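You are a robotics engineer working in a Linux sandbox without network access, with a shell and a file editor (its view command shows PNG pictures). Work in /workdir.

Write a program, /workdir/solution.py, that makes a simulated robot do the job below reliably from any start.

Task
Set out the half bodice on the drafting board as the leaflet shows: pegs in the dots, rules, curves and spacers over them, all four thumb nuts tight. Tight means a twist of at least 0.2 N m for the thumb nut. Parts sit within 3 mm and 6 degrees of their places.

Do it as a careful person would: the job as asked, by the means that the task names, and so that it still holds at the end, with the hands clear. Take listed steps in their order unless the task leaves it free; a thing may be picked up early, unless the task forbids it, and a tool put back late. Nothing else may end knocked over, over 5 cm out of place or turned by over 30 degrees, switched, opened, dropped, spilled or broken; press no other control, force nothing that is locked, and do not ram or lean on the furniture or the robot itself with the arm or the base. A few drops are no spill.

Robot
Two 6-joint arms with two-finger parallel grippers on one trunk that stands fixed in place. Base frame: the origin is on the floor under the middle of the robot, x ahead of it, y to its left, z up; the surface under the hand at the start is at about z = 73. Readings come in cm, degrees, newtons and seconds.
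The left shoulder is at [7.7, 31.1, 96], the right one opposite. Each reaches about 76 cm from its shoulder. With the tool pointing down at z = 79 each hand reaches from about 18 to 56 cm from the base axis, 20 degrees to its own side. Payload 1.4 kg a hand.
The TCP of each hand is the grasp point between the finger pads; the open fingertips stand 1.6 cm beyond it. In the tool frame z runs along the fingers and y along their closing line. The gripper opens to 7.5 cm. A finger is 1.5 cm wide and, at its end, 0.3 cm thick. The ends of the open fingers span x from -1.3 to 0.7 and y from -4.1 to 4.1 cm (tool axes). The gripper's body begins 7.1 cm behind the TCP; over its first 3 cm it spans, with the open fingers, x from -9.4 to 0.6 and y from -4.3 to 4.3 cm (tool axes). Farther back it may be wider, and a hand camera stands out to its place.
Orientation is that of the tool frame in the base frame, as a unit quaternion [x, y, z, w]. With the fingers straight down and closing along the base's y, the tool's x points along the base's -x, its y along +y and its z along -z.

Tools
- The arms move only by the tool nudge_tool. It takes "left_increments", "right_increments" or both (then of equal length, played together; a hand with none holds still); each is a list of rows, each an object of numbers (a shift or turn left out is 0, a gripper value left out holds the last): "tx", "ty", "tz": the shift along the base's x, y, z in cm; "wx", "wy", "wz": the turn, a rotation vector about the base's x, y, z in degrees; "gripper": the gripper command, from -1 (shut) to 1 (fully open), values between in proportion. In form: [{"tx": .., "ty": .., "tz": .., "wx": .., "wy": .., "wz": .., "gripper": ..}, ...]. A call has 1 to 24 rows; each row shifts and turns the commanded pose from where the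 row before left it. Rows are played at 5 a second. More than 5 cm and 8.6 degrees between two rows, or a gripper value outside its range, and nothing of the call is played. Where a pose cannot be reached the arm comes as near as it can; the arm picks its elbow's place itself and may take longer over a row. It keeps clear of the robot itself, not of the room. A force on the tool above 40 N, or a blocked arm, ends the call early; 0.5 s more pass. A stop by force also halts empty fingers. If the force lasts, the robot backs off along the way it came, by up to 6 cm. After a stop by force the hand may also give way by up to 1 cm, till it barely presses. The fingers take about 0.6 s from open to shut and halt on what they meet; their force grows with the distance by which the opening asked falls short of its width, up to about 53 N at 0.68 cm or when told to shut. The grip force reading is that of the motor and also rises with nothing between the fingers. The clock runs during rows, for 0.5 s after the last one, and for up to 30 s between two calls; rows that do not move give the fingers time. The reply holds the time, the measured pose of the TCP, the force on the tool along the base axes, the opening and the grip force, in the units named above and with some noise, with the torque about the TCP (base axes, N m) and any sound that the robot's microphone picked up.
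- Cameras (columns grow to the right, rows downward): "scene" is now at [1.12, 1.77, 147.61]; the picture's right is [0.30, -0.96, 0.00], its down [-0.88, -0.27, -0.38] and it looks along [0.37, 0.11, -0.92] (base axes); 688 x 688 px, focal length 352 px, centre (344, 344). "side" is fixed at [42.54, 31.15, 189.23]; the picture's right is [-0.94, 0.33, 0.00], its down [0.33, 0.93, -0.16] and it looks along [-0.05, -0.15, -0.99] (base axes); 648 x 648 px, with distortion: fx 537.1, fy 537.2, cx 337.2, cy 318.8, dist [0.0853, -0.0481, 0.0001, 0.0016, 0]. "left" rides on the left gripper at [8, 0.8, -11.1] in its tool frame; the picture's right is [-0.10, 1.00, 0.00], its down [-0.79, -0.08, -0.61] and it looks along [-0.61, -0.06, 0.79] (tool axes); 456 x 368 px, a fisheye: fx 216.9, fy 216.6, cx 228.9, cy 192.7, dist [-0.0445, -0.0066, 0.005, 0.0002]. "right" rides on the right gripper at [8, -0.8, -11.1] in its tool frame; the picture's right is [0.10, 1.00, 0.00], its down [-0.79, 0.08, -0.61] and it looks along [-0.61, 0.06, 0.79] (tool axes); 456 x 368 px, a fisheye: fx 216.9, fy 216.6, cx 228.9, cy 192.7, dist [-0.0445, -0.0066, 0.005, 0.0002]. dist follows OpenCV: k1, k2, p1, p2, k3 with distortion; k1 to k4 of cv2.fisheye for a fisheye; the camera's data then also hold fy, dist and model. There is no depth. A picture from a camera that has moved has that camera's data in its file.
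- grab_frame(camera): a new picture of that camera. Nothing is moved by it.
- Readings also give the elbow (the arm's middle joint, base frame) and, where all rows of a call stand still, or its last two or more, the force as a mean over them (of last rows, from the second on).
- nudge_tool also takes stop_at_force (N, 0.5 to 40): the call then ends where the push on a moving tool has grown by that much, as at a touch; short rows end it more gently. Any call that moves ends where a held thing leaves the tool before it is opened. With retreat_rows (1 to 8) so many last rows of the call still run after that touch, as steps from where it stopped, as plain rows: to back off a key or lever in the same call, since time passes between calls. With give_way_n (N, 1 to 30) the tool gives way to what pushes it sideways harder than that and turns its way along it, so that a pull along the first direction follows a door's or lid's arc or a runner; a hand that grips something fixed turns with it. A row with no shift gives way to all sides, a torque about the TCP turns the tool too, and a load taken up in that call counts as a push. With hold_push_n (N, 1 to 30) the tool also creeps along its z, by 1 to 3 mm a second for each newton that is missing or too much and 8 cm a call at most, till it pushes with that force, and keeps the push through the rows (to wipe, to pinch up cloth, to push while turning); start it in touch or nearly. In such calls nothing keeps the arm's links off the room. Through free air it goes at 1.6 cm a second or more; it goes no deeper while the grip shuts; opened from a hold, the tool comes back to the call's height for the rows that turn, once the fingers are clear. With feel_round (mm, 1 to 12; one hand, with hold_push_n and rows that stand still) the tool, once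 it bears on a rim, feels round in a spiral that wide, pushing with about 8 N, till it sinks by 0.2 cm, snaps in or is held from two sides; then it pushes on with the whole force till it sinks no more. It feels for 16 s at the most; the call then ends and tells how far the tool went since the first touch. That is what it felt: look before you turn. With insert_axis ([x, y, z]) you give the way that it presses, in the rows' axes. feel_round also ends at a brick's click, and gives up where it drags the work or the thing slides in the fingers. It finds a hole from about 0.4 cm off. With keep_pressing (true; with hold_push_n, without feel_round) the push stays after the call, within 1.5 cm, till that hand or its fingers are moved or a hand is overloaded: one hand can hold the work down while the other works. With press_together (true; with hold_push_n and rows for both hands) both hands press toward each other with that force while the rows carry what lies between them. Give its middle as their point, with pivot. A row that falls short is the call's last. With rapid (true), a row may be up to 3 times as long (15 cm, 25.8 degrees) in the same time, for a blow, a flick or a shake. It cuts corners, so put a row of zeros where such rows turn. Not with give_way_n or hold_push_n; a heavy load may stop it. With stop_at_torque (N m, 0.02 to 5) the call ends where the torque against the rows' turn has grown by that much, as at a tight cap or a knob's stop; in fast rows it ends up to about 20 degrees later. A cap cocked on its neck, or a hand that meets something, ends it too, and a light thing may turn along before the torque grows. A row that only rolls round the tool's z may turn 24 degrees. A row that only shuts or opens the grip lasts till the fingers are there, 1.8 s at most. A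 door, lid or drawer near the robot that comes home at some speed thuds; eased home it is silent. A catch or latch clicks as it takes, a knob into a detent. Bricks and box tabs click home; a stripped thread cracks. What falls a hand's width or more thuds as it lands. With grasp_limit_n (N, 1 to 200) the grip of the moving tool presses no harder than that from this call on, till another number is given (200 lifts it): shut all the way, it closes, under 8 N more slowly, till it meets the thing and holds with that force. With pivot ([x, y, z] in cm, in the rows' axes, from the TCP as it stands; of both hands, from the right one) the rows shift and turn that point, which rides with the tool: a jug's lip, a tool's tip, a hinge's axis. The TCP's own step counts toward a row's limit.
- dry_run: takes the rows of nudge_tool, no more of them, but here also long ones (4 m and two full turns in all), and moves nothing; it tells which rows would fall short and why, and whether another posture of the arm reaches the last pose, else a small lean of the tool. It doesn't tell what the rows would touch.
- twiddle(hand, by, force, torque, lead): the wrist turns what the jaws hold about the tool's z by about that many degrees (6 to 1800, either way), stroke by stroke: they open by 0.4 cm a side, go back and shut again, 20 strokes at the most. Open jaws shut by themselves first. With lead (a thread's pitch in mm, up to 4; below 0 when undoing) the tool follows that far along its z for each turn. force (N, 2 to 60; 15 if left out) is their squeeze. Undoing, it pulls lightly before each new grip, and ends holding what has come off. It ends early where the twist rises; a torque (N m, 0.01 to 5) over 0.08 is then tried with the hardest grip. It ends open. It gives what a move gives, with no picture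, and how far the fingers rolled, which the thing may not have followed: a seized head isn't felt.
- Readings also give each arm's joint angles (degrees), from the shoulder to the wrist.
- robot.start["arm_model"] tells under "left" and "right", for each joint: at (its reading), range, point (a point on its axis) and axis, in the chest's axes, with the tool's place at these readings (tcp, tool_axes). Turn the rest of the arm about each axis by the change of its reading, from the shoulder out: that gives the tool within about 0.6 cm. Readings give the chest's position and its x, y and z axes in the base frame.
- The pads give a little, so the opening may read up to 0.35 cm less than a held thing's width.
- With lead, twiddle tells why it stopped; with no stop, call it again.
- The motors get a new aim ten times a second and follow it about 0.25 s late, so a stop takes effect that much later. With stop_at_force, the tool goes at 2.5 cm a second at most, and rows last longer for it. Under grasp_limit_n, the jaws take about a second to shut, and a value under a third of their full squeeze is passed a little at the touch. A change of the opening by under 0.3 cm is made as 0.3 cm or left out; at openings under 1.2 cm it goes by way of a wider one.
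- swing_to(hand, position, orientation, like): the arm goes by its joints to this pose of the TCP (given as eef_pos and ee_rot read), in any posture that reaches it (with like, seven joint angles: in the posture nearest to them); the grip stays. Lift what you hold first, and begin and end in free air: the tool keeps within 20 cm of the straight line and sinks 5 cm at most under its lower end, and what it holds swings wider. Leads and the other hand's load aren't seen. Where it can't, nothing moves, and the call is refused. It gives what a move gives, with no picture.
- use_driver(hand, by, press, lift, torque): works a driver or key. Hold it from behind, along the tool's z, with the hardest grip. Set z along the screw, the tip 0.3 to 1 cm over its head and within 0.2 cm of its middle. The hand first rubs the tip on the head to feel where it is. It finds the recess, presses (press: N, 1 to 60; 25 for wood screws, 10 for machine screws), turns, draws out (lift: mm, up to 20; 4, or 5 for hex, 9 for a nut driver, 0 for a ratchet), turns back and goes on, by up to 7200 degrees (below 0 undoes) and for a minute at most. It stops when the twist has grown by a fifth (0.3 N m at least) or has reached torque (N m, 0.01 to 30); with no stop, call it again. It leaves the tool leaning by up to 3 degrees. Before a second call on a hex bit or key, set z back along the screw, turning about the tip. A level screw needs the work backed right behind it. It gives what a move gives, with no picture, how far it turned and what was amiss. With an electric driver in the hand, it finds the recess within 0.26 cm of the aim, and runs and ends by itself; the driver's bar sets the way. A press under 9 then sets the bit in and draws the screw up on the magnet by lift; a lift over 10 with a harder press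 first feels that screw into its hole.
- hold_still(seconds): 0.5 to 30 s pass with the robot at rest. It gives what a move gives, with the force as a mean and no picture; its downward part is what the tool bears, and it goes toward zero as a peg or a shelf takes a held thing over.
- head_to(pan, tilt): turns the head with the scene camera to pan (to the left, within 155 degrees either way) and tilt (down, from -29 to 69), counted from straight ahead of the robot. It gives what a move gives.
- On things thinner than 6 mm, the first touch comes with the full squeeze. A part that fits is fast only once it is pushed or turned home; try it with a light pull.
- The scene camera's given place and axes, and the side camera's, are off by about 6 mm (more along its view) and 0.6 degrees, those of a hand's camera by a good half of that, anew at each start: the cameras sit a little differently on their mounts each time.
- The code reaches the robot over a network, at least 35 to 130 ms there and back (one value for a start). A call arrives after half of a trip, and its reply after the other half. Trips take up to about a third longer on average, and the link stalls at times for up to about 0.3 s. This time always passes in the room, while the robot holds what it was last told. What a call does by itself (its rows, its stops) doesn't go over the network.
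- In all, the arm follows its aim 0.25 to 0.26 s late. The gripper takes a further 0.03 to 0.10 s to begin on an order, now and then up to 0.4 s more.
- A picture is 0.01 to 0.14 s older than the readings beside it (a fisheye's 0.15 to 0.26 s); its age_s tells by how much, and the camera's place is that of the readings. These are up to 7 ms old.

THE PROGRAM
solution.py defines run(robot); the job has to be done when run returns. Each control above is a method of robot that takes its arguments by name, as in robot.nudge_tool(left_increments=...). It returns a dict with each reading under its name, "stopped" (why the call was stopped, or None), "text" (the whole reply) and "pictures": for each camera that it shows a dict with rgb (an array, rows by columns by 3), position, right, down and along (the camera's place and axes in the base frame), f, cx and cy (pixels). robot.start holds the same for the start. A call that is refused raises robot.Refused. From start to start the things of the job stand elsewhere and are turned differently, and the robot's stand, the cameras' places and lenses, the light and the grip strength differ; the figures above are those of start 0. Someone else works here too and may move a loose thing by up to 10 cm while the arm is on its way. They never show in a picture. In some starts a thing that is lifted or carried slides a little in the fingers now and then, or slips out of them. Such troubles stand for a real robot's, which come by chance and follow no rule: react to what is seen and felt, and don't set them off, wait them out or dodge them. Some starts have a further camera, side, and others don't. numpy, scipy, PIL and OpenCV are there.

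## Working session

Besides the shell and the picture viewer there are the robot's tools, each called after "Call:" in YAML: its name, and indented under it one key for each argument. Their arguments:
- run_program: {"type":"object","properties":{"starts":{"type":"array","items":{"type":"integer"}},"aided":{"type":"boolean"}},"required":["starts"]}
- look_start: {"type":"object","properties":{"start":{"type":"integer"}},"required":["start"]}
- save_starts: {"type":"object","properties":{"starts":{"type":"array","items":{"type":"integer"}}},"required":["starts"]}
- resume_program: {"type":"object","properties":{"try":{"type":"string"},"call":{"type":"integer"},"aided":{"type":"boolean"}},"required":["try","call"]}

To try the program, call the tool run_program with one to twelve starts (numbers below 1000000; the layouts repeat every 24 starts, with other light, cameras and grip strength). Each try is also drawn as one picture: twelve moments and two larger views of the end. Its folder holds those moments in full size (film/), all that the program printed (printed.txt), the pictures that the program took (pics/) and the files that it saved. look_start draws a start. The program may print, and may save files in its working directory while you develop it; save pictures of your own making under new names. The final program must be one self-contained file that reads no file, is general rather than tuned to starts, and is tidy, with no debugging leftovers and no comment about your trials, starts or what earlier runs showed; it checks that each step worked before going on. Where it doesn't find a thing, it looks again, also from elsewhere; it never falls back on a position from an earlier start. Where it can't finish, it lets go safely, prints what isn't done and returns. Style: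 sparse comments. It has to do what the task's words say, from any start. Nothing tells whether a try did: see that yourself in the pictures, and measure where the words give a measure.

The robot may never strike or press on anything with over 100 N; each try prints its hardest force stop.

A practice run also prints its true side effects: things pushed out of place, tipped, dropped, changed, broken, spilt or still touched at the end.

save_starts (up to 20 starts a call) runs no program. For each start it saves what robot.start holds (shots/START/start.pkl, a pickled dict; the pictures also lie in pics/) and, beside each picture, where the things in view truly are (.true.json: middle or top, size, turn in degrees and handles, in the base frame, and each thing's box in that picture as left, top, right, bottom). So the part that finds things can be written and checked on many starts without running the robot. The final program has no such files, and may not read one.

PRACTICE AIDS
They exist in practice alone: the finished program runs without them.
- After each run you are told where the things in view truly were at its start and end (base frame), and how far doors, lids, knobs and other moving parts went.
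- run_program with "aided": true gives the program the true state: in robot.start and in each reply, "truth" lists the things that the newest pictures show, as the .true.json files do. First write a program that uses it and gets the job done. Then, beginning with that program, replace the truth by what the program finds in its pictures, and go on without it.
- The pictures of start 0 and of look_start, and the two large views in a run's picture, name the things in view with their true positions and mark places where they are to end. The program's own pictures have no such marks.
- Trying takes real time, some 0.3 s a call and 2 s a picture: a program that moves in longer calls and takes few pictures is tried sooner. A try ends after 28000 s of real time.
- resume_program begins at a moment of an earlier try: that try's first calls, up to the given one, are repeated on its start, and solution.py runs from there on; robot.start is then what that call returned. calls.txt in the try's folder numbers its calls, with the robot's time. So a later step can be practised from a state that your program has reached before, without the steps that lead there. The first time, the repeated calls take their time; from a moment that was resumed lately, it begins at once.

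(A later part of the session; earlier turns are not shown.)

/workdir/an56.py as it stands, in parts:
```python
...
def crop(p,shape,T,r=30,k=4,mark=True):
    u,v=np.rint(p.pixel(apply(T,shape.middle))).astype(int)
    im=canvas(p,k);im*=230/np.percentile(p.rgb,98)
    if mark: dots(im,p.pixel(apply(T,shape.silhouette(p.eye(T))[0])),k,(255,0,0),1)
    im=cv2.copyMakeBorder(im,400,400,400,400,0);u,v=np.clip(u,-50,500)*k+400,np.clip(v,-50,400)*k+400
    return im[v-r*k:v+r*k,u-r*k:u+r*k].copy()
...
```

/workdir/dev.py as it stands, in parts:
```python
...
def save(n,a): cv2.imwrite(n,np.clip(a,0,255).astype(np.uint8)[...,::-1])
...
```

```bash
cd /workdir; python3 - <<'E'
from PIL import Image, ImageDraw
import numpy as np, glob
ims=[]
for s in range(120,132):
    f=sorted(glob.glob(f'runs/046_start{s}/film/*'))[-1]
    im=Image.open(f).convert('RGB'); W,H=im.size; x0=(W-H)//2
    c=im.crop((x0+int(.2*H),int(.28*H),x0+int(.72*H),int(.68*H))).resize((416,320),Image.LANCZOS)
    ImageDraw.Draw(c).text((4,4),str(s),fill=(255,0,0))
    ims.append(np.array(c))
print(im.size, f)
Image.fromarray(np.vstack([np.hstack(ims[i:i+4]) for i in (0,4,8)])).save('v/b.png')
E
python3 an70.py 046; ls runs/046_start122; cat src/c_parts.py
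```

```text
(640, 400) runs/046_start131/film/11_2452s.png
runs/046_start120 []
calls.txt
film
film.png
pics
printed.txt
solution.py
# ---------------------------------------------------------------- the kit
# The pattern is drafted in inches: u from the nape to the waist, v from the centre line outward.

TABLE, TOP, THICK = 73.0, 75.2, 0.8
BOARD = box(23.5, 15.0)
RACK = box(10.0, 1.6)
RACK_TOP = 74.8
PEG_LENGTH, PEG_IN_RACK, PEG_DEPTH = 4.6, 73.5, 1.5
GOLD, WOOD = 72, 42
# How far each hue may stray downward and upward.
HUE_GAPS = {4: (45, 20), 31: (18, 14), WOOD: (25, 20), 52: (14, 16), GOLD: (24, 30), 76: (17, 35), 170: (50, 32),
            214: (32, 26), 251: (26, 32), 300: (32, 42)}


def spot(u, v):
    return vec((np.asarray(u) - 8) * 2.54, (4.75 - np.asarray(v)) * 2.54, 0)


DOTS = dict(neck=spot(3, 0), chest=spot(9, 0), shoulder=spot(1, 7.5), mid=spot(5, 7.5), arm=spot(9, 7.5))
STUDS = dict(nape=spot(0, 3.5), under=spot(9, 9.5), side=spot(16, 8.5), waist=spot(16, 0))
STUD_HEIGHT = dict(nape=3.6, under=3.6, side=2.8, waist=2.8)
PINS = {**DOTS, **STUDS}
QUARTER = np.linspace(0, np.pi / 2, 40)
NECKLINE = spot(3 * np.cos(QUARTER), 3.5 * np.sin(QUARTER))
ARMHOLE = spot(5 + 4 * np.sin(QUARTER), 9.5 - 2 * np.cos(QUARTER))


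def drawn_lines():
    strokes = [((0, 0), (16, 0)), ((0, 0), (0, 7.5)), ((0, 7.5), (5, 7.5)), ((7, 7.5), (9, 7.5)), ((9, 0), (9, 9)),
               ((9, 9.5), (16, 8.5)), ((16, 0), (16, 8.5)), ((0.25, 4.5), (1, 7.5))]
    X, D = joined([resample([spot(*a), spot(*b)], 0.5) for a, b in strokes])
    clear = norm(X[:, None] - list(PINS.values()), axis=2).min(1) > 1.1
    return X[clear], D[clear]


LINES = drawn_lines()
DOT_RIMS = joined([ring(dot, 0.75, 14) for dot in DOTS.values()])
BOARD_RIM = resample(BOARD, 0.8)


class Slab:
    """A flat part: a band of even width along a spine, with holes. Its origin is the middle of its underside."""

    def __init__(self, hue, spine, holes, width, corner, height=THICK, collar=0.0):
        self.hue, self.width, self.height, self.collar = hue, width, height, collar
        self.round = len(spine) == 1
        self.spine, ways = (np.array(spine), vec([1], 0, 0)) if self.round else resample(spine, 0.5)
        self.home = self.spine.mean(0)
        self.spine, self.holes = self.spine - self.home, np.array(holes) - self.home
        self.headings = np.arctan2(ways[:, 1], ways[:, 0])
        r, c = width / 2, width / 2 - corner
        arc = corner * vec(np.sin(QUARTER), -np.cos(QUARTER), 0) + (c, -c, 0)
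        cap = np.vstack([arc, arc[::-1] * (1, -1, 1)])
        side = r * np.cross(ways, UP)
        loop = np.vstack([self.spine + side, apply(flat(*self.holes[-1], self.headings[-1]), cap),
                          (self.spine - side)[::-1], apply(flat(*self.holes[0], self.headings[0] + np.pi), cap)])
        self.outline, self.ways = resample(np.vstack([loop, loop[:1]]), 0.2 if self.round else 0.35)
        straight = not self.round and np.ptp(self.headings) < 0.01
        self.reversible = straight and len(holes) > 1 and norm(self.holes + self.holes[::-1]) < 0.1
        self.lopsided = straight and not self.reversible
        self.core = np.vstack([self.spine, self.holes]) + UP * height / 2
        self.middle = UP * (collar + height) / 2
        foot = self.outline * (0.55 if collar else 1)
        self.hull = np.vstack([self.outline + height * UP, self.outline + collar * UP, foot])

    def silhouette(self, eye):
        """The outline as seen from eye: where a wall shows, its farther edge."""
        wall = np.sum((eye - self.outline) * np.cross(self.ways, UP), 1) * eye[2] > 0
        X, D = self.outline + np.outer(np.where(wall, self.collar, self.height), UP), self.ways * np.sign(eye[2])
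        if self.round and norm(eye[:2]) > abs(eye[2]):
            z = np.outer(np.linspace(self.collar, self.height, 6)[1:-1], UP)
            turn = np.arccos(self.width / 2 / max(norm(eye[:2]), self.width))
            flanks = [about(2, side * turn) @ unit(eye * (1, 1, 0)) * self.width / 2 for side in (1, -1)]
            return joined([(X, D), (z + flanks[0], 0 * z + UP), (z + flanks[1], 0 * z - UP)])
        return X, D

    def wall_top(self, eye):
        wall = (np.sum(unit((eye - self.outline) * (1, 1, 0)) * np.cross(self.ways, UP), 1) > 0.4) & (eye[2] > 0)
        return self.outline[wall] + UP * self.height, self.ways[wall]

    def hole_rims(self, eye):
        X, D = joined([ring(hole + UP * self.height * (eye[2] > 0), 0.46, 12) for hole in self.holes])
        return X, -D * np.sign(eye[2])

    def creases(self, eye):
        """All edges of a round part that show from eye."""
        near = np.cross(self.ways, UP) @ unit(eye) > 0.2
        X, D = self.outline[near], self.ways[near]
        edges = [self.silhouette(eye), (X + UP * (self.height if eye[2] > 0 else self.collar), D)]
        if abs(unit(eye)[2]) > 0.3:
            edges.append(ring(UP * self.height * (eye[2] > 0), 0.42, 20))
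            edges += [(0.55 * X[::2] + z * UP, D[::2]) for z in (0, self.collar) if eye[2] < 0 < self.collar]
        return joined(edges)


class Peg:
    hue, width, height, round, lopsided = GOLD, 0.8, PEG_LENGTH, True, False
    core = vec(0, 0, np.linspace(0.2, 4.4, 9))
    outline = ring(0, 0.4, 12)[0]
    holes, middle = np.zeros((1, 3)), UP * PEG_LENGTH / 2
    hull = np.vstack([outline + PEG_LENGTH * UP, outline])

    @staticmethod
    def silhouette(eye):
        """The sides and the top as seen from eye."""
        near = unit(eye * (1, 1, 0))
        right = np.cross(UP, near)
        z = np.outer(np.linspace(0.7, 3.9, 14), UP)
        a = np.linspace(-0.9, 0.9, 5)[:, None]
        out, way = np.cos(a) * near + np.sin(a) * right, np.cos(a) * right - np.sin(a) * near
        return joined([(z + 0.4 * right, 0 * z + UP), (z - 0.4 * right, 0 * z - UP), (PEG_LENGTH * UP - 0.24 * out, -way)])

    @staticmethod
    def tip(eye):
        """The outline of the chamfered tip."""
        right, a = unit(np.cross(UP, eye)), np.linspace(-0.6, 0.6, 9)[:, None]
        ways = np.cos(a) * np.cross(right, unit(eye)) + np.sin(a) * right
        end, shoulder = 0.21 * unit(ways * (1, 1, 0)), 0.4 * unit(ways * (1, 1, 0)) + 0.35 * UP
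        return np.where(np.sum((end - shoulder) * ways, 1)[:, None] > 0, end, shoulder), np.cross(unit(eye), ways)


def rule(hue, *pins):
    return Slab(hue, [PINS[pins[0]], PINS[pins[-1]]], [PINS[p] for p in pins], 2.6, 0.5), pins


def curve(hue, line, *pins):
    return Slab(hue, line, [PINS[p] for p in pins], 2.4, 1.2), pins


PARTS = dict(green=rule(170, "under", "side"), red=rule(31, "shoulder", "mid", "arm"),
             blue=rule(251, "neck", "chest", "waist"), orange=rule(52, "waist", "side"),
             yellow=rule(76, "chest", "arm", "under"), purple=curve(300, NECKLINE, "neck", "nape"),
             pink=curve(4, ARMHOLE, "mid", "under"), teal=rule(214, "nape", "shoulder"))
PEG = Peg()
SPACER = Slab(None, [0 * UP], [0 * UP], 2.2, 1.1)
NUT = Slab(GOLD, [0 * UP], [0 * UP], 2.76, 1.38, 1.4, 0.5)


def tipped(shape, lean):
    """The pose of a round thing that leans so far, resting on the ground with its middle over the origin."""
    T = pose(about(1, lean)) @ shift(-shape.middle)
    return lift(-apply(T, shape.hull)[..., 2].min(-1)) @ T


class Place:
    """Where something is to end, and the mouths where it meets its pins or its hole, in the board's frame."""

    def __init__(self, name, shape, pins, level):
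        self.name, self.shape = name, shape
        self.pose = shift((PINS[pins[0]] if shape.round else shape.home) + level * UP)
        tops = [0 if shape is PEG else STUD_HEIGHT.get(pin, PEG_LENGTH - PEG_DEPTH) for pin in pins]
        self.studs = np.array([pin in STUDS for pin in pins])
        self.mouths = np.array([PINS[pin] for pin in pins]) + np.outer(tops, UP)


def layer(level, *names):
    return [Place(f"the {name} part", *PARTS[name], level * THICK) for name in names]


def on_pins(what, shape, **levels):
    return [Place(f"the {what} at the {pin} point", shape, [pin], level * THICK) for pin, level in levels.items()]


STEPS = (on_pins("peg", PEG, **dict.fromkeys(DOTS, -PEG_DEPTH / THICK)) + layer(0, "green", "red", "blue")
         + on_pins("spacer", SPACER, nape=0, shoulder=1, mid=1) + layer(1, "orange", "yellow", "purple")
         + layer(2, "pink", "teal") + on_pins("thumb nut", NUT, waist=2, side=2, nape=3, under=3))

Traceback (most recent call last):
  File "/workdir/an70.py", line 18, in <module>
    rows+=ims+[np.zeros_like(ims[0])]*(4-len(ims))
                             ~~~^^^
IndexError: list index out of range
```

View /workdir/v/b.png

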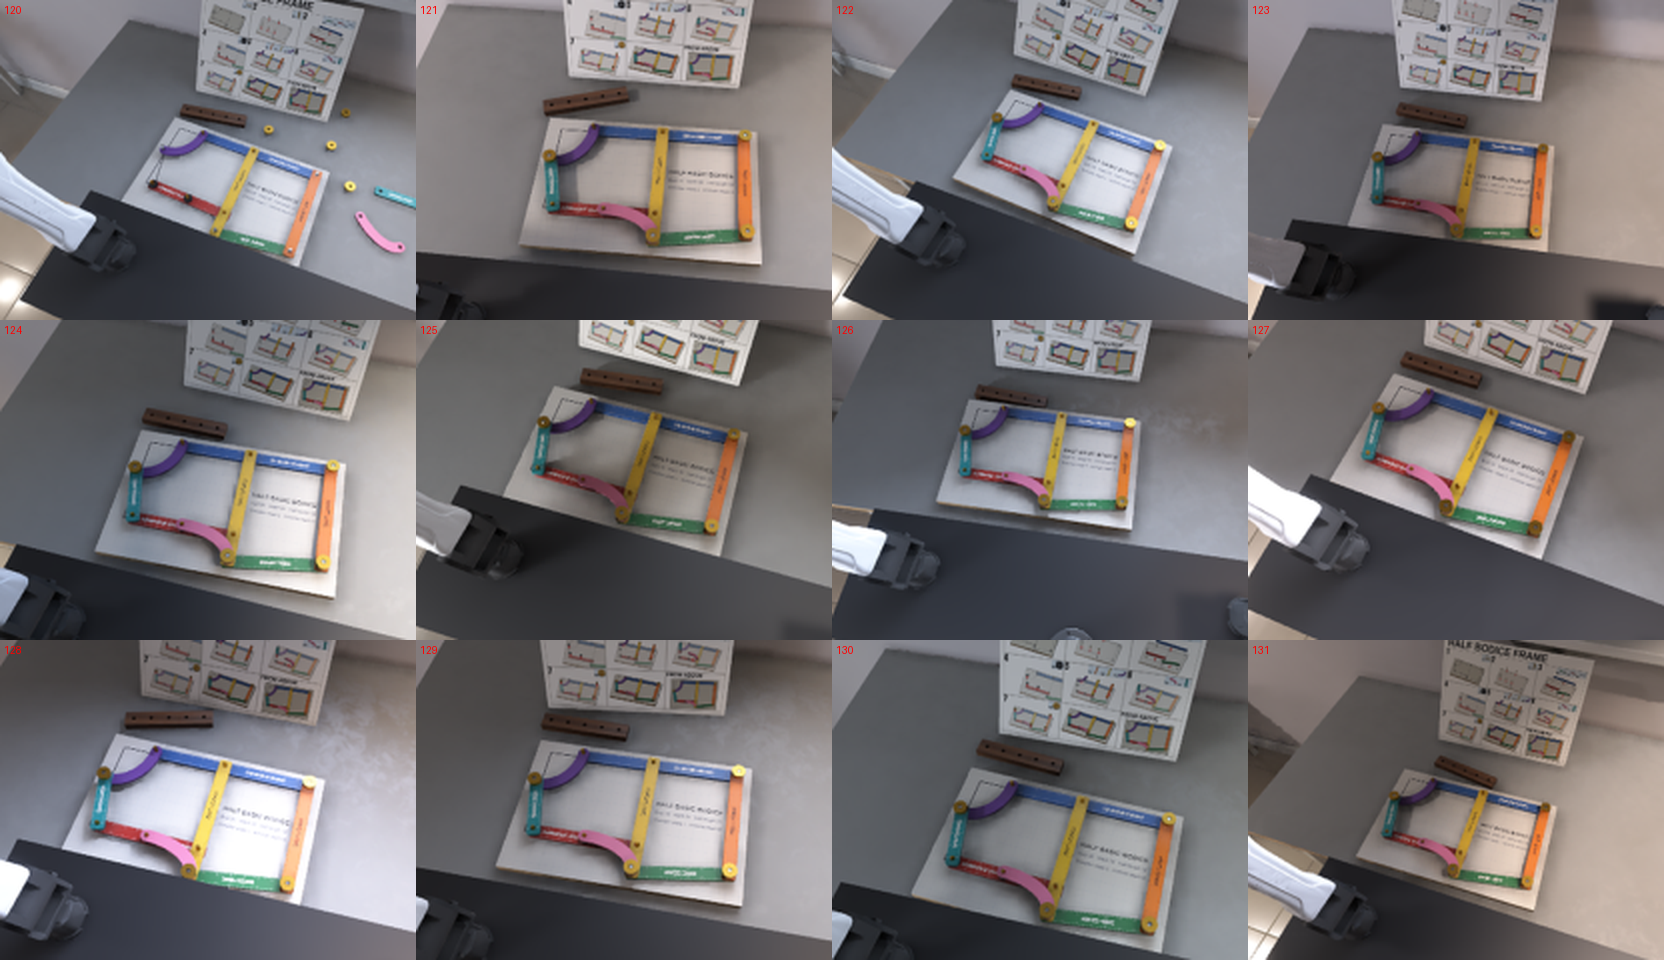

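View /workdir/v/a.png

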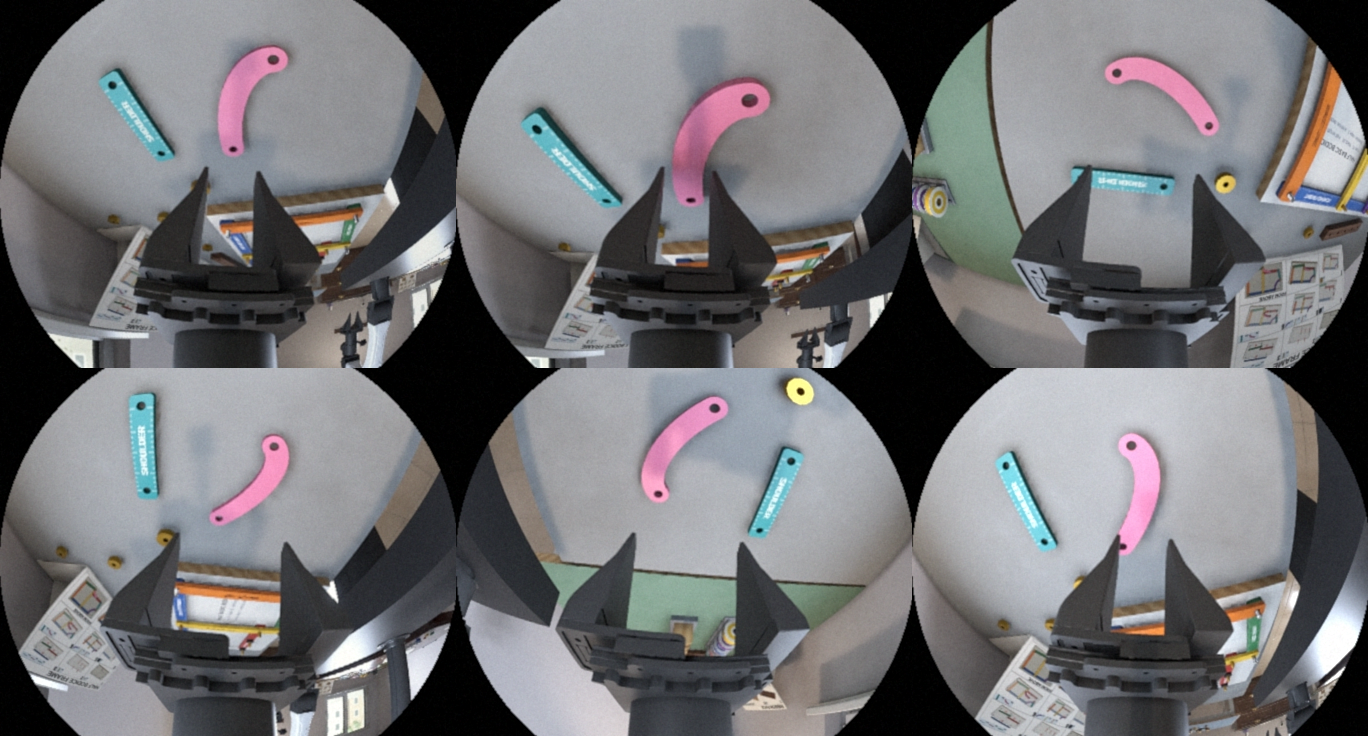

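```bash
cd /workdir; cat src/g_plan.py src/b_kin.py
```

```text
# ---------------------------------------------------------------- choosing grips

TILTS = rad([-20, -10, 0, 10, 20, 28, 35, 42, 48, 51, 54])
NUT_HOLD = 0.55
# The leans in which a round thing may be let go, and what each costs.
LANDINGS = {PEG: {0: 0, 180: 0, 90: 10}, SPACER: {0: 0, 180: 0, 20: 1, 160: 1, 40: 4, 140: 4},
            NUT: {0: 0, 10: 1, 20: 4, 90: 10, 100: 13}}


def hand_over(tilt):
    """The tool's pose with the fingertips on the ground and the pads around the origin."""
    R = pointing(0, tilt)
    middle = R @ (np.interp(deg(tilt), (-22, 0, 45), (TIP_BACK, 0, TIP_FRONT)), 0, TIP_Z)
    lowest = min((R @ (x, 0, TIP_Z))[2] for x in (TIP_FRONT, TIP_BACK))
    return pose(R, (-middle[0], 0, -lowest))


def grips(shape):
    """Tool poses in the part's frame, and what each costs."""
    hands = np.array([hand_over(tilt) for tilt in TILTS])
    costs = (deg(TILTS) / 22) ** 2 + 1.0 * (TILTS < 0) + 0.5 * np.maximum(deg(TILTS) - 48, 0)
    if shape is PEG:
        return np.vstack([lift(RACK_TOP - PEG_IN_RACK) @ hands, lift(TOP - TABLE + 0.2) @ hands]), np.r_[costs, costs + 8]
    if shape.round:
        short = np.array([0.2, 0.4])
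        return np.vstack([hands, shift(vec(-short, 0, 0)) @ hands[-1]]), np.r_[costs, costs[-1] + 15 * short]
    off_centre = norm(shape.spine, axis=1)
    bend = np.abs(np.gradient(np.unwrap(shape.headings))) / 0.5
    by_hole = norm(shape.spine[:, None] - shape.holes, axis=2).min(1)
    k = np.flatnonzero((off_centre < 7) & (bend < 0.25) & (by_hole > 0.9))[::2]
    ways = [0] if shape.reversible else [0, np.pi]
    spots = np.concatenate([flat(*shape.spine[k].T, shape.headings[k] + way) for way in ways])
    spot_costs = np.tile((off_centre[k] / 3) ** 2 + 5 * bend[k] + 0.5 * (by_hole[k] < 2), len(ways))
    return (spots[:, None] @ hands).reshape(-1, 4, 4), (spot_costs[:, None] + costs).ravel()


def turns(shape):
    """The turns that leave the part looking the same."""
    return flat(0, 0, 0, rad(np.arange(0, 360, 10 if shape.round else 180 if shape.reversible else 360)))


def gape(shape):
    return shape.width + (1.6 if shape is PEG else 1.0)


def pose_costs(arm, relief, T, opening):
    """What it costs to come straight down to each of the poses T."""
    shape, T = T.shape[:-2], T.reshape(-1, 4, 4)
    costs = np.full(len(T), np.inf)
    k = np.flatnonzero(slack(arm.solve(T, 0)) > -8)
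    if len(k):
        q = arm.solve(T[k], 2)
        high = lift(np.maximum(CARRY + 1.6 - T[k, 2, 3], 2)) @ T[k]
        over = arm.solve(high, 2)
        room, straight = np.minimum(slack(q), slack(over)), np.maximum(56 - deg(np.minimum(q, over)[:, 2]), 0) / 8
        k, q, room, straight = (a[room > 0] for a in (k, q, room, straight))
    if len(k):
        costs[k] = relief.crowding(T[k], opening) + 3 / (1 + room / 3) + straight + 0.3 * q[:, 5] ** 2 + 2 * q[:, 4] ** 2
    return costs.reshape(shape)


def grip_costs(arm, relief, shape, places, G, opening):
    """For each place of the part and each grip: the cost, and the part's pose turned to suit."""
    turned = places[..., None, :, :] @ turns(shape)
    costs = pose_costs(arm, relief, turned[..., None, :, :] @ G, opening)
    return costs.min(-2), np.take_along_axis(turned, costs.argmin(-2)[..., None, None], -3)


def round_nut(seat, yaw, grip, height=NUT_HOLD):
    """The tool's pose round a nut that stands at that height over its seat."""
    return flat(*seat[:3, 3], yaw) @ lift(height) @ grip


def turning_room(arm, relief, seat, grip):
    """The longest row of yaws, clockwise, through which the hand can turn a nut."""
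    x, y = seat[:2, 3] - arm.foot[:2]
    yaws = np.arctan2(y, x) + rad(np.arange(100, -101, -5))
    T = round_nut(seat, yaws, grip)
    free = np.isfinite(relief.crowding(T, gape(NUT))) & (off_plate(apply(T, BODY)) > 1.3)
    free &= np.minimum(slack(arm.solve(T)), slack(arm.solve(lift(2) @ T))) > 4
    return max((row[good] for row, good in zip(*(np.split(a, np.flatnonzero(~free)) for a in (yaws, free)))), key=len)


def put_costs(arm, relief, shape, goal, G):
    """The same for the goal. A rule may lean on its pins so that the hand clears the plate; a nut needs room to turn."""
    if shape is NUT:
        costs, ends = np.full(len(G), np.inf), np.tile(goal, (len(G), 1, 1))
        for j, grip in enumerate(G):
            yaws = turning_room(arm, relief, goal, grip)
            if len(yaws) > 6:
                k = np.arange(len(yaws) - 6)
                turned = flat(*goal[:3, 3], yaws[k])
                each = pose_costs(arm, relief, turned @ grip, gape(NUT)) + 0.3 * np.abs(k - max(len(yaws) // 2 - 6, 0))
                costs[j], ends[j] = each.min() + 40 / len(yaws), turned[each.argmin()]
        return costs + (deg(tilt_of(G)) / 8) ** 2, ends
    leans = np.zeros(1) if shape.round else np.array([0, -4, 4, -7, 7])
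    first, axis = shape.holes[0], unit(shape.holes[-1] - shape.holes[0])
    goals = goal @ shift(first) @ pose(rot(np.outer(rad(leans), axis))) @ shift(-first)
    costs, ends = grip_costs(arm, relief, shape, goals, G, shape.width + 0.7)
    costs += (leans[:, None] / 4) ** 2 + (deg(tilt_of(G)) / 22) ** 2
    return costs.min(0), ends[costs.argmin(0), np.arange(len(G))]


class Leg:
    """One move of a part: the arm, the tool's pose in the part's frame, the part's pose at both ends.

    It seats the part, lays it down for a new grip ("relay") or drags it with a fingertip to where it can be gripped.
    """

    def __init__(self, kind, cost, arm, grip, start, end):
        self.kind, self.cost, self.arm, self.grip, self.start, self.end = kind, cost, arm, grip, start, end


def resting_places(board, relief, shape, room=0.0):
    """Bare spots of the board where a part can be laid down for a new grip."""
    yaws = [0] if shape.round else rad(np.arange(0, 180 if shape.reversible else 360, 22.5))
    x, y, yaw = grid(np.arange(-15, 20, 2.5), np.arange(-6, 10, 2.5), yaws).T
    places = board @ flat(x, y, 0, yaw)
    X = apply(places, np.vstack([shape.outline[::2], shape.holes, ring(0, room, 12)[0]]))
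    dots = norm(places[:, None, :3, 3] - apply(board, list(DOTS.values())), axis=2).min(1)
    return places[(relief.depth(X, 3) < 0.1) & (dots > shape.round * (room + 1.5))]


def side_costs(arm, relief, shape, T):
    """The costs of tool poses round a thing that lies askew, and how far each has to be raised off the ground."""
    rise = np.maximum(relief.depth(apply(T, finger_points(gape(shape), FINGER[:1])), 0), 0)
    usable = (np.abs(T[..., 2, 1]) < 0.05) & (np.abs(deg(tilt_of(T)) - 5) < 48) & (rise < 0.45)
    costs = np.full(rise.shape, np.inf)
    costs[usable] = pose_costs(arm, relief, (lift(rise) @ T)[usable], gape(shape))
    return costs + ((deg(tilt_of(T)) - 5) / 30) ** 2, rise


def rightings(arms, relief, board, thing):
    """Ways to turn a round thing about the jaws' closing line and lay it down: upright, or ready for a second turn."""
    shape = thing.shape
    offset, pitch = grid((-1.1, 0, 1.1) if shape is PEG else (0,), rad(np.arange(0, 360, 6))).T
    hands = lift(offset) @ shift(shape.middle) @ pose(pointing(0, pitch)) @ shift(-PAD[0])
    starts = thing.pose @ turns(shape)
    spots = resting_places(board, relief, shape, 2.0)
    spots = (spots[::len(spots) // 24 + 1, None] @ turns(shape)[::2]).reshape(-1, 4, 4)
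    steep = shift(shape.middle) @ pose(pointing(0, rad(-42))) @ shift(-PAD[0])
    for lean, penalty in LANDINGS[shape].items() if len(spots) else ():
        ends = spots @ tipped(shape, rad(lean))
        if penalty >= 10:
            penalty += np.min([side_costs(arm, relief, shape, ends @ steep)[0] for arm in arms], 0).clip(max=30)
        for arm in arms:
            picks, rise = side_costs(arm, relief, shape, starts[:, None] @ hands)
            for j in np.flatnonzero(np.isfinite(picks).any(0)):
                i = picks[:, j].argmin()
                grip = inv(starts[i]) @ lift(rise[i, j]) @ starts[i] @ hands[j]
                for flip in flat(0, 0, 0, np.array([0, np.pi]) if lean % 180 else [0]):
                    puts, clear = side_costs(arm, relief, shape, ends @ flip @ grip)
                    k = np.argmin(puts + penalty)
                    cost = picks[i, j] + (puts + penalty)[k] + 2 * abs(offset[j]) + 3 * rise[i, j]
                    yield Leg("relay", cost, arm, grip, starts[i], lift(clear[k]) @ ends[k] @ flip)


def plan(arms, relief, board, thing, goal):
    """The first leg of the cheapest way to bring a thing to goal, directly or by way of the board."""
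    shape, tumbled = thing.shape, askew(thing.pose)
    if tumbled and shape.round:
        for legs in (rightings(arms, relief, board, thing), drags(arms, relief, thing)):
            best = min(legs, key=lambda leg: leg.cost, default=None)
            if best is not None and np.isfinite(best.cost):
                return best
        return None
    G, own = grips(shape)
    G = lift(0.15 * tumbled) @ G
    picks = {arm: grip_costs(arm, relief, shape, thing.pose, G, gape(shape)) for arm in arms}
    puts = {arm: put_costs(arm, relief, shape, goal, G) for arm in arms}
    legs = []
    for arm in arms:
        costs = own + picks[arm][0] + puts[arm][0] + 40 * tumbled
        k = costs.argmin()
        legs.append(Leg("seat", costs[k], arm, G[k], picks[arm][1][k], puts[arm][1][k]))
    if shape is not PEG and min(leg.cost for leg in legs) > 8:
        places = resting_places(board, relief, shape)
        onward = np.full(len(places), 60.0)
        for arm in arms:
            costs = own + puts[arm][0]
            k = promising(costs, G)
            if len(k) and len(places):
                onward = np.minimum(onward, (costs[k] + grip_costs(arm, relief, shape, places, G[k], gape(shape))[0]).min(1))
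        keep = np.argsort(onward + 0.1 * norm(places[:, :3, 3] - board[:3, 3], axis=1))[:200]
        for arm in arms:
            costs = own + picks[arm][0]
            k = promising(costs, G)
            if len(k) and len(keep):
                there, ends = grip_costs(arm, relief, shape, places[keep], G[k], gape(shape))
                total = 5 + costs[k] + there + onward[keep, None]
                i, j = np.unravel_index(total.argmin(), total.shape)
                legs.append(Leg("relay", total[i, j], arm, G[k[j]], picks[arm][1][k[j]], ends[i, j]))
    best, ease = min(legs, key=lambda leg: leg.cost), min((own + picks[arm][0]).min() for arm in arms)
    if shape is not PEG and (np.isinf(best.cost) or ease > 9 and shape is not NUT):
        drag = min(drags(arms, relief, thing), key=lambda leg: leg.cost, default=best)
        if drag.cost < ease + 3 or np.isinf(best.cost):
            best, drag.cost = drag, drag.cost + 20
    return best if np.isfinite(best.cost) else None


def drags(arms, relief, thing):
    """Ways to drag a thing over free ground, with the shut fingers' lowest corner on its top."""
    shape, start = thing.shape, thing.pose
    heights = apply(start, shape.hull)[:, 2]
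    top = apply(start, shape.middle if shape.round else shape.spine[norm(shape.spine, axis=1).argmin()] + shape.height * UP)
    level = flat(*top[:2], heights.min(), 0) if shape.round else start
    top[2] = heights.max() if shape.round else top[2]
    ways = np.concatenate([ring(0, length, 16)[0] for length in (3, 6, 9)])
    swept = apply(shift(np.linspace(0.2, 1, 9)[:, None, None] * ways) @ level, shape.outline[::2])
    ways = ways[relief.depth(swept, 1).max(0) < 0.1]
    if not len(ways):
        return
    G, own = grips(shape)
    k = np.argsort(own)[:40]
    ends = shift(ways) @ level
    onward = np.min([own[k] + grip_costs(arm, relief, shape, ends, G[k], gape(shape))[0] for arm in arms], (0, 2))
    best = np.argsort(onward + 0.1 * norm(ways, axis=1))[:12]
    ways, onward = ways[best], onward[best]
    yaw, lean, spin = rad(grid(np.arange(-90, 91, 15), (15, 25, 35, 43, 50, 56), np.arange(-75, 76, 25))).T
    for arm in arms:
        R = pointing(np.arctan2(*(top - arm.foot)[1::-1]) + yaw, lean) @ about(2, spin)
        corners = apply(pose(R), finger_points(0, FINGER[:1]))
        weights = np.exp(-20 * corners[..., 2:])
        T = pose(R, top - (weights * corners).sum(1) / weights.sum(1))
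        costs = pose_costs(arm, relief, T, 0) + (deg(lean) / 50) ** 2
        k = np.argsort(costs)[:30]
        on_the_way = pose_costs(arm, relief, shift(np.array([0.3, 0.65, 1])[:, None, None, None] * ways[:, None]) @ T[k], 0)
        total = (costs[k] + on_the_way.mean(0)) / 2 + onward[:, None]
        i, j = np.unravel_index(total.argmin(), total.shape)
        yield Leg("drag", total[i, j], arm, inv(start) @ T[k[j]], start, shift(ways[i]) @ start)


def promising(costs, G):
    """The cheapest few grips, no two of them much alike."""
    chosen = []
    for k in np.argsort(costs)[:np.isfinite(costs).sum()]:
        if len(chosen) < 8 and all(norm(D[:3, 3]) / 2 + norm(D[:3, :3]) * 2.5 > 1 for D in G[chosen] - G[k]):
            chosen.append(k)
    return np.array(chosen, int)


# ---------------------------------------------------------------- the robot's build
# Joints: heading, shoulder, elbow, wrist pitch, wrist roll, spin.

SHOULDER, UPPER, FORE, WRIST, HAND = np.array(
    [[2.0, 0, 0], [0, 0, 26.4], [-6.0, 0, 24.5], [0, 0, 7.4], [4.46, 0, 16.6]])
LOW, HIGH = rad([-125, -50, 26, -83, -65, -114]), rad([125, 108, 162, 85, 65, 114])
LEAST_BEND = rad(11)
STIFFNESS = np.array([8000, 8000, 8000, 1000, 1000, 1000])  # N cm/rad
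BACKLASH = rad([0.175, 0.08, 0.03, 0.07, 0.09, 0.09])
FRICTION = rad([0.37, 1.1, 0.65, 0.6, 0.6, 0.55]) + BACKLASH
PAD = np.array([[0.0, 0.0, 1.2]])
PLATE_X, PLATE_Y, PLATE_Z = 16.4, 41.5, (84.0, 86.2)
TIP_FRONT, TIP_BACK, TIP_Z = 0.65, -0.6, 1.6
# A finger's sections: z, the x of its back edge, its thickness.
FINGER = [(1.6, -0.6, 0.25), (1.0, -1.1, 0.33), (0.3, -1.8, 0.42), (-0.5, -2.5, 0.53), (-1.3, -3.3, 0.65),
          (-2.5, -4.4, 1.1), (-4.2, -6.0, 1.7), (-7.0, -9.4, 2.5)]


def chain(q):
    """Joint axes, joint places and tool pose, from the foot of the arm."""
    R1 = about(2, q[..., 0])
    R2, R3, R4 = (R1 @ about(1, q[..., 1:k].sum(-1)) for k in (2, 3, 4))
    R5 = R4 @ about(0, q[..., 4])
    R6 = R5 @ about(2, q[..., 5])
    p2 = move(R1, SHOULDER)
    p3 = p2 + move(R2, UPPER)
    p4 = p3 + move(R3, FORE)
    p5 = p4 + move(R4, WRIST)
    axes = np.stack([R1[..., 2], R1[..., 1], R1[..., 1], R1[..., 1], R4[..., 0], R5[..., 2]], -2)
    return axes, np.stack([0 * p2, p2, p3, p4, p5, p5], -2), pose(R6, p5 + move(R6, HAND))


def jacobian(q, points):
    """How points given in the tool's frame move with each joint: points x 3 x 6."""
    axes, places, T = chain(q)
    return np.swapaxes(np.cross(axes, apply(T, points)[:, None] - places), 1, 2)


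def unchain(T):
    R = T[..., :3, :3]
    w = T[..., :3, 3] - move(R, HAND)
    heading = np.arctan2(w[..., 1], w[..., 0])
    L = about(2, -heading) @ R
    roll = -np.arcsin(np.clip(L[..., 1, 2], -1, 1))
    pitch = np.arctan2(L[..., 0, 2], L[..., 2, 2]) % (2 * np.pi)
    spin = np.arctan2(L[..., 1, 0], L[..., 1, 1])
    x = np.hypot(w[..., 0], w[..., 1]) - SHOULDER[0] - WRIST[2] * np.sin(pitch)
    z = w[..., 2] - WRIST[2] * np.cos(pitch)
    a, b = norm(UPPER), norm(FORE)
    bend = np.arccos(np.clip((x * x + z * z - a * a - b * b) / (2 * a * b), -1, np.cos(LEAST_BEND)))
    shoulder = np.arctan2(x, z) - np.arctan2(b * np.sin(bend), a + b * np.cos(bend))
    elbow = bend - np.arctan2(FORE[0], FORE[2])
    return np.stack([heading, shoulder, elbow, pitch - shoulder - elbow, roll, spin], -1)


def slack(q):
    """Degrees left to the nearest joint limit."""
    return deg(np.minimum(q - LOW, HIGH - q).min(-1))


def finger_points(opening, sections=FINGER, sides=(-1, 1)):
    return np.array([(x, side * (opening / 2 + y), z) for z, back, thick in sections for side in sides
                     for y in (0, thick) for x in np.linspace(TIP_FRONT, back, 3 if z > -1 else 5)])


def lowest_corner(T, opening):
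    """The height of the lowest corner of the fingertips, for a tool pose."""
    return apply(T, finger_points(opening, FINGER[:1]))[..., 2].min(-1)


def off_plate(X, under=-np.inf):
    """How far each set of points keeps from the plate that the arms stand on."""
    x, y, z = np.moveaxis(X, -1, 0)
    return np.where(z > under, np.max([x - PLATE_X, np.abs(y) - PLATE_Y, z - PLATE_Z[1]], 0), np.inf).min(-1)


def behind_plate(eye, X):
    """Which points that plate hides from eye."""
    hidden = False
    for z in PLATE_Z:
        t = (z - eye[..., 2]) / (X[..., 2] - eye[..., 2] + 1e-9)
        x, y = (eye[..., k] + t * (X[..., k] - eye[..., k]) for k in (0, 1))
        hidden = hidden | (t > 0) & (t < 1) & (x < PLATE_X + 0.2) & (np.abs(y) < PLATE_Y)
    return hidden


def grid(*axes):
    return np.stack(np.meshgrid(*axes, indexing="ij"), -1).reshape(-1, len(axes)).astype(float)


HOUSING = grid(np.linspace(-9.4, 0.6, 5), np.linspace(-4.3, 4.3, 4), (-7.1, -10))
LENS = np.array([8, 0, -11.1])
CAMERA = grid((-1.5, 1.5), (-1.5, 0, 1.5), (0, 1.5, 3)) @ about(1, rad(142.3)).T + LENS
BODY = np.vstack([HOUSING, CAMERA, grid((-8, -1), (-3.5, 3.5), (-16, -24)), vec((6, 3.5, 1), 0, (-13, -13.5, -14))])
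```

```bash
cd /workdir; cat src/e_arm.py src/a_geom.py
```

```text
# ---------------------------------------------------------------- moving

# What the readings miss: joint offsets, sag under gravity, the foot's lean and place, the camera's mount.
USUAL_ERRORS = np.r_[np.zeros(6), 0.006, 0.018, 0.14, np.zeros(11)]
ERROR_SPREAD = np.r_[rad([0.8, 1, 1.2, 3, 1.5, 3]), 0.004, 0.012, 0.07, rad([0.4, 0.7]), 1.5, 1, 0.7,
                     rad([0.35] * 3), 0.3, 0.3, 0.6]
DOWN = np.eye(6)[1]


class Arm:
    """One arm: its readings, a calibrated model of where it truly is, and aims that take up its joints' friction."""

    def __init__(self, robot, hand):
        self.robot, self.hand = robot, hand
        start = robot.start
        self.side = 1 if hand == "left" else -1
        self.foot = np.array(start["arm_model"][hand]["point"][0]) * (1, 1, 0) + start["chest position"]
        self.q = np.zeros(6)
        self.read(start)
        self.aim = self.reading
        self.given_mount = inv(self.reading) @ Picture(start["pictures"][hand]).place
        self.set_errors(USUAL_ERRORS)
        self.bias, self.wrist_lag = np.zeros(6), FRICTION.copy()
        self.parked = self.astray = False
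        self.load = self.gripped = self.origin = None

    def read(self, reply):
        h, s = self.hand, -self.side
        self.reply = reply
        self.opening = reply[h + "_gripper_width"]
        self.reading = pose(Rotation.from_quat(reply[h + "_ee_rot"]).as_matrix(), reply[h + "_eef_pos"])
        q = rad((np.array(reply[h + "_joint angles"])[[0, 1, 3, 4, 5, 6]] - (0, 0, 0, 0, 90, 0)) * (s, 1, 1, 1, s, s))
        J = jacobian(q, np.zeros((1, 3)))[0]
        miss = self.reading[:3, 3] - self.foot - chain(q)[2][:3, 3]
        q += J.T @ np.linalg.solve(J @ J.T + 100 * np.eye(3), miss)
        self.q = np.clip(self.q, q - BACKLASH, q + BACKLASH)

    def set_errors(self, x):
        self.errors = x
        self.stand = pose(rot([x[9], x[10], 0]), self.foot + x[11:14])
        self.mount = self.given_mount @ pose(rot(x[14:17]), x[17:20])

    def sag(self, q):
        axes, places, T = chain(q)
        shoulder, elbow, wrist = (places[..., j, :] for j in (1, 2, 3))
        masses = [(shoulder + elbow) / 2, elbow, wrist, T[..., :3, 3] - 11 * T[..., :3, 2] - 4 * T[..., :3, 0]]
        out = self.errors[:6] + 0 * q
        for j, weights in ((1, (1.0, 0.8, 1.1, 0.9)), (2, (0, 0, 1.1, 0.9)), (3, (0, 0, 0, 0.9))):
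            lever = sum(w * (m - places[..., j, :]) for w, m in zip(weights, masses))
            out[..., j] += self.errors[5 + j] * np.sum(np.cross(UP, lever) * axes[..., j, :], -1) / 100
        return out

    def true(self, q):
        return self.stand @ chain(q + self.sag(q))[2]

    def solve(self, T, rounds=3):
        q = exact = unchain(inv(self.stand) @ T)
        for _ in range(rounds):
            q = exact - self.sag(q)
        return q

    @property
    def tool(self):
        return self.true(self.q)

    def calibrate(self, views, board, board_doubt):
        """Fit the errors to views of the board and of the fingertips, some of them in touch with the board.

        Gives the board's pose and how many views agree.
        """
        Q, seen = np.array([v.q for v in views]), np.array([v.board for v in views])
        tips = [(fingertip(v.opening, side), uv) for v in views for side, uv in v.tips if uv is not None]
        usual = np.r_[USUAL_ERRORS, board[:2, 3], yaw_of(board)]
        spread = np.r_[ERROR_SPREAD, board_doubt, board_doubt, board_doubt / 80]

        def misses(x):
            self.set_errors(x[:-3])
            D = inv(self.true(Q) @ self.mount) @ flat(x[-3], x[-2], TOP, x[-1]) @ inv(seen)
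            at_tips = [(views[0].project(apply(inv(self.mount), X)) - uv) / 0.5 for X, uv in tips]
            touches = [lowest_corner(inv(self.mount @ v.board), v.opening) / 0.04 for v in views if v.touching]
            return np.concatenate([D[:, :3, 3].ravel() / 0.05, deg(rotvec(D[:, :3, :3])).ravel() / 0.1, *at_tips, touches])

        def costs(z):
            m = misses(usual + z * spread)
            drift = (self.true(Q) - chain(Q)[2])[:, :3, 3].mean(0) - self.foot
            return np.r_[np.sign(m) * 2 * np.sqrt(np.log1p(m * m / 4)), z, drift / 0.5]

        x = usual + spread * least_squares(costs, (np.r_[self.errors, usual[-3:]] - usual) / spread).x
        agree = norm(misses(x)[:3 * len(views)].reshape(-1, 3), axis=1) < 4
        return flat(x[-3], x[-2], TOP, x[-1]), agree.sum()

    def send(self, aims, opening=None, regrip=None, **options):
        """Play joint aims; with regrip the jaws open that wide meanwhile. False if the robot stopped on the way."""
        if self.astray:
            self.find_aim()
        rows, stride = [], 3 if options.get("rapid") else 1
        for A in shift(self.foot) @ chain(np.asarray(aims))[2]:
            step = np.r_[A[:3, 3] - self.aim[:3, 3], deg(rotvec(A[:3, :3] @ self.aim[:3, :3].T))]
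            n = int(max(norm(step[:3]) / 4.9, norm(step[3:]) / 8.5) / stride) + 1
            step = np.round(step / n, 2)
            rows += [dict(zip(("tx", "ty", "tz", "wx", "wy", "wz"), map(float, step))) for _ in range(n)]
            self.aim = pose(rot(n * rad(step[3:])) @ self.aim[:3, :3], self.aim[:3, 3] + n * step[:3])
        if opening is not None:
            rows[0]["gripper"] = float(np.clip(opening / 3.75 - 1, -1, 1))
        if regrip is not None:
            rows = [{"gripper": regrip / 3.75 - 1}, *rows, {"gripper": -1.0}]
        for k in range(0, len(rows), 24):
            reply = self.robot.nudge_tool(**{self.hand + "_increments": rows[k:k + 24]}, **options)
            cut_short = bool(reply["stopped"]) or "out of reach" in reply["text"]
            if cut_short:
                note("SHORT", k, len(rows), [l for l in reply["text"].split("\n") if not l.startswith(("left_", "right_", "chest", "head", "time"))], deg(self.q).round())  #D
                break
        self.read(reply)
        if cut_short:
            self.aim, self.astray = self.reading, "torque" not in (reply["stopped"] or "")
            if self.load is not None and "left the tool" in (reply["stopped"] or ""):
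                raise Trouble(f"the {self.load[0].name} slipped out of the fingers")
        return not cut_short

    def find_aim(self):
        """After a call was cut short the commanded pose is only roughly known: set it anew."""
        goal = shift(self.foot) @ chain(self.q + self.bias)[2]
        try:
            self.robot.swing_to(hand=self.hand, position=goal[:3, 3].tolist(),
                                orientation=Rotation.from_matrix(goal[:3, :3]).as_quat().tolist())
            self.aim, self.astray = goal, False
        except self.robot.Refused:
            note("NO SWING")  #D
            self.aim = self.reading

    def follow(self, path, rest=2, free=True, **options):
        """Play joint targets, each aim leading its joint by the friction in the direction it travels."""
        at, run, aims = self.q, np.zeros(6), []
        for q in path:
            step = np.where(np.abs(q - at) > rad(0.06), q - at, 0)
            at, run = at + step, np.where(step * run < 0, 0, run) + step
            aims.append(q + self.bias + np.sign(run) * FRICTION)
            self.q = np.clip(self.q, q - rad(0.7), q + rad(0.7))
        done = self.send(aims + aims[-1:] * rest, **options)
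        if done and rest and free:
            self.bias += 0.5 * (np.abs(run) > rad(1.2)) * np.clip(path[-1] - self.q, -rad(0.8), rad(0.8))
            self.bias = self.bias.clip(-rad(2), rad(2))
        return done

    def line(self, T, speed=2.0, **options):
        A = self.tool
        span = max(norm(T[:3, 3] - A[:3, 3]), deg(norm(rotvec(T[:3, :3] @ A[:3, :3].T))) / 3) / speed
        return self.follow(self.solve(between(A, T, eased(int(1.5 * span) + 2))), **options)

    def hold(self, rows=2, **options):
        """Stand still with the aims in the middle of the friction."""
        return self.send([self.q + self.bias] * rows, **options)

    def raised(self, T, gap, points):
        """The pose from which the shoulder alone lowers points of the tool's frame by gap, so that the tool comes to T."""
        q = self.solve(T)
        return self.true(q + DOWN * gap / jacobian(q, points)[:, 2, 1].mean())

    def arc_misses(self, q, points, targets):
        """By how much points of the tool's frame would pass their targets if the shoulder alone lowered them."""
        for _ in range(2):
            way = jacobian(q, points)[:, :, 1]
            off = apply(self.true(q), points) - targets
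            turn = -off[:, 2:] / way[:, 2:]
            q = q + DOWN * turn.mean()
        return (off + way * turn)[:, :2]

    def wrist_step(self, points, targets):
        """The wrist's turns that mend those misses, how far each moves the points, and how far all together do."""
        miss = self.arc_misses(self.q, points, targets).ravel()
        J = np.stack([self.arc_misses(self.q + 1e-3 * e, points, targets).ravel() - miss for e in np.eye(6)[3:]], 1) * 1e3
        step = -np.linalg.solve(J.T @ J + np.diag([1, 1, 1 if len(points) > 1 else 1e4]), J.T @ miss)
        return step, norm((J * step).reshape(-1, 2, 3), axis=1).max(0), norm((J @ step).reshape(-1, 2), axis=1).max()

    def trim(self, points, targets, within):
        """Mend the misses by the wrist. A joint sticks under a small step, so it backs off and lands anew."""
        for _ in range(12):
            step, effects, miss = self.wrist_step(points, targets)
            if miss < within or np.abs(step).max() > rad(2):
                break
            moving = np.r_[0, 0, 0, effects >= min(0.65 * within, effects.max())]
            goal = self.q + moving * np.r_[0, 0, 0, step]
            back, home = goal + self.bias - moving * (FRICTION + rad(2.2)), goal + self.bias + moving * self.wrist_lag
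            self.q = self.q - moving * rad(3)
            self.send([back, back, home, home, home])
            self.wrist_lag += 0.3 * moving * np.clip(goal - self.q, -rad(0.5), rad(0.5))

    def dip(self, point, z, force=4.0):
        """Lower a point of the tool's frame to height z by the shoulder alone, pressing lightly. Gives its height."""
        lever = -jacobian(self.q, [point])[0, 2, 1]
        spare = force * lever / STIFFNESS[1]
        height = apply(self.tool, point)[2]
        for _ in range(6):
            turn = max(min((height - z) / lever, spare + 0.4 / lever), spare)
            self.follow(self.q + np.outer((0.4, 0.7, 1), DOWN * turn), rest=1, free=False)
            before, height = height, apply(self.tool, point)[2]
            if height < z + 0.15 or height > before - 0.07:
                break
        return height

    def touch(self, z):
        """Set the fingertips down lightly on a surface at about height z. Gives how far over z they stop."""
        corners = finger_points(self.opening, FINGER[:1])
        corner = corners[apply(self.tool, corners)[:, 2].argmin()]
        return self.dip(corner, z - 0.8, force=2.5) - z

    def rock(self, point, sideways, down=3.0):
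        """Press a point of the tool's frame down, and push it to and fro with the wrist in four directions."""
        J = jacobian(self.q, [point])[0]
        ways = apply(flat(0, 0, 0, yaw_of(self.tool)), [(1, 0, 0), (0, 1, 0), (0.7, 0.7, 0), (-0.7, 0.7, 0)])
        forces = sideways * np.array([0.6, 1, 0.3, -0.3, -1, -0.6])[:, None] * ways[:, None]
        aims = []
        for force in forces.reshape(-1, 3):
            leads = np.outer(np.linspace(1, 0, 9), force * (1, 1, 0)) @ J - down * J[2]
            options = self.q + self.bias + leads / STIFFNESS + np.sign(leads) * FRICTION * (0, 1, 0, 1, 1, 1)
            room = off_plate(apply(shift(self.foot) @ chain(options)[2], BODY))
            aims.append(options[np.argmax(room >= min(0.7, room[-1]))])
        self.send(aims)

    def look(self):
        picture = Picture(self.robot.grab_frame(camera=self.hand)["pictures"][self.hand])
        tool = self.tool
        picture.q, picture.opening, picture.place = self.q, self.opening, tool @ self.mount
        for side in (-1, 1):
            for k in (0, 4, 6):
                picture.hide_hull(apply(tool, finger_points(self.opening, FINGER[k:k + (5 if k == 0 else 3)], [side])), 2)
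        picture.hide_hull(apply(tool, np.vstack([HOUSING * (1, 1.3, 1), grid((-8, 0), (-4, 4), (-20,))])))
        return picture


import cv2
import numpy as np
from scipy.ndimage import gaussian_filter
from scipy.optimize import least_squares
from scipy.spatial.transform import Rotation

rad, deg, norm, inv = np.radians, np.degrees, np.linalg.norm, np.linalg.inv
UP = np.array([0.0, 0.0, 1.0])


class Trouble(Exception):
    """A step did not work out."""


# ---------------------------------------------------------------- geometry (cm, radians)

def rot(v):
    return Rotation.from_rotvec(v).as_matrix()


def rotvec(R):
    return Rotation.from_matrix(R).as_rotvec()


def about(axis, angle):
    """Rotation matrices about x, y or z (0, 1, 2) for an array of angles."""
    angle = np.asarray(angle, float)
    R = np.zeros(angle.shape + (3, 3))
    i, j = (axis + 1) % 3, (axis + 2) % 3
    R[..., axis, axis] = 1
    R[..., i, i] = R[..., j, j] = np.cos(angle)
    R[..., j, i] = np.sin(angle)
    R[..., i, j] = -np.sin(angle)
    return R


def pose(R=np.eye(3), p=(0, 0, 0)):
    T = np.zeros(np.broadcast_shapes(np.shape(R)[:-2], np.shape(p)[:-1]) + (4, 4))
    T[..., :3, :3], T[..., :3, 3], T[..., 3, 3] = R, p, 1
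    return T


def vec(*parts):
    return np.stack(np.broadcast_arrays(*parts), -1).astype(float)


def flat(x, y, z, yaw):
    return pose(about(2, yaw), vec(x, y, z))


def shift(p):
    return pose(p=np.asarray(p, float))


def lift(z):
    return shift(vec(0, 0, z))


def apply(T, X):
    origin = T[:3, 3] if T.ndim == 2 else T[..., None, :3, 3]
    return np.asarray(X, float) @ np.swapaxes(T[..., :3, :3], -1, -2) + origin


def move(R, v):
    return np.einsum("...ij,...j->...i", R, np.asarray(v, float))


def yaw_of(T):
    return np.arctan2(T[..., 1, 0], T[..., 0, 0])


def levelled(T, z):
    return flat(T[0, 3], T[1, 3], z, yaw_of(T))


def lean_of(T):
    return np.arccos(np.clip(T[..., 2, 2], -1, 1))


def tilt_of(T):
    """How far a tool's fingers lean away from its camera."""
    return np.arctan2(-T[..., 2, 0], -T[..., 2, 2])


def askew(T):
    return lean_of(T) > 0.01


def apart(A, B):
    return norm(A[:2, 3] - B[:2, 3])


def wrap(a):
    return (a + np.pi) % (2 * np.pi) - np.pi


def unit(v):
    return v / (norm(v, axis=-1, keepdims=True) + 1e-12)


def between(A, B, t):
    w = rotvec(B[:3, :3] @ A[:3, :3].T)
    return pose(rot(np.outer(t, w)) @ A[:3, :3], A[:3, 3] + np.outer(t, B[:3, 3] - A[:3, 3]))


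def eased(n):
    t = np.arange(1, n + 1) / n
    return t * t * (3 - 2 * t)


def pointing(yaw, tilt=0.0):
    """Tool orientation with level jaws, the fingers leaning away from the camera by tilt."""
    return about(2, yaw) @ about(1, np.pi - np.asarray(tilt))


def resample(points, step):
    """Evenly spaced points along a polyline, and its direction at each."""
    points = np.asarray(points, float)
    s = np.r_[0, np.cumsum(norm(np.diff(points, axis=0), axis=1))]
    n = max(1, round(s[-1] / step))
    at = (np.arange(n) + 0.5) * s[-1] / n

    def point(t):
        return np.stack([np.interp(t, s, c) for c in points.T], -1)

    return point(at), unit(point(at + 0.05) - point(at - 0.05))


def ring(centre, radius, n):
    a = (np.arange(n) + 0.5) * 2 * np.pi / n
    return centre + radius * vec(np.cos(a), np.sin(a), 0), vec(-np.sin(a), np.cos(a), 0)


def joined(pairs):
    return [np.concatenate(column) for column in zip(*pairs)]


def box(half_x, half_y):
    return vec(half_x * np.array([-1, 1, 1, -1, -1]), half_y * np.array([-1, -1, 1, 1, -1]), 0)
```

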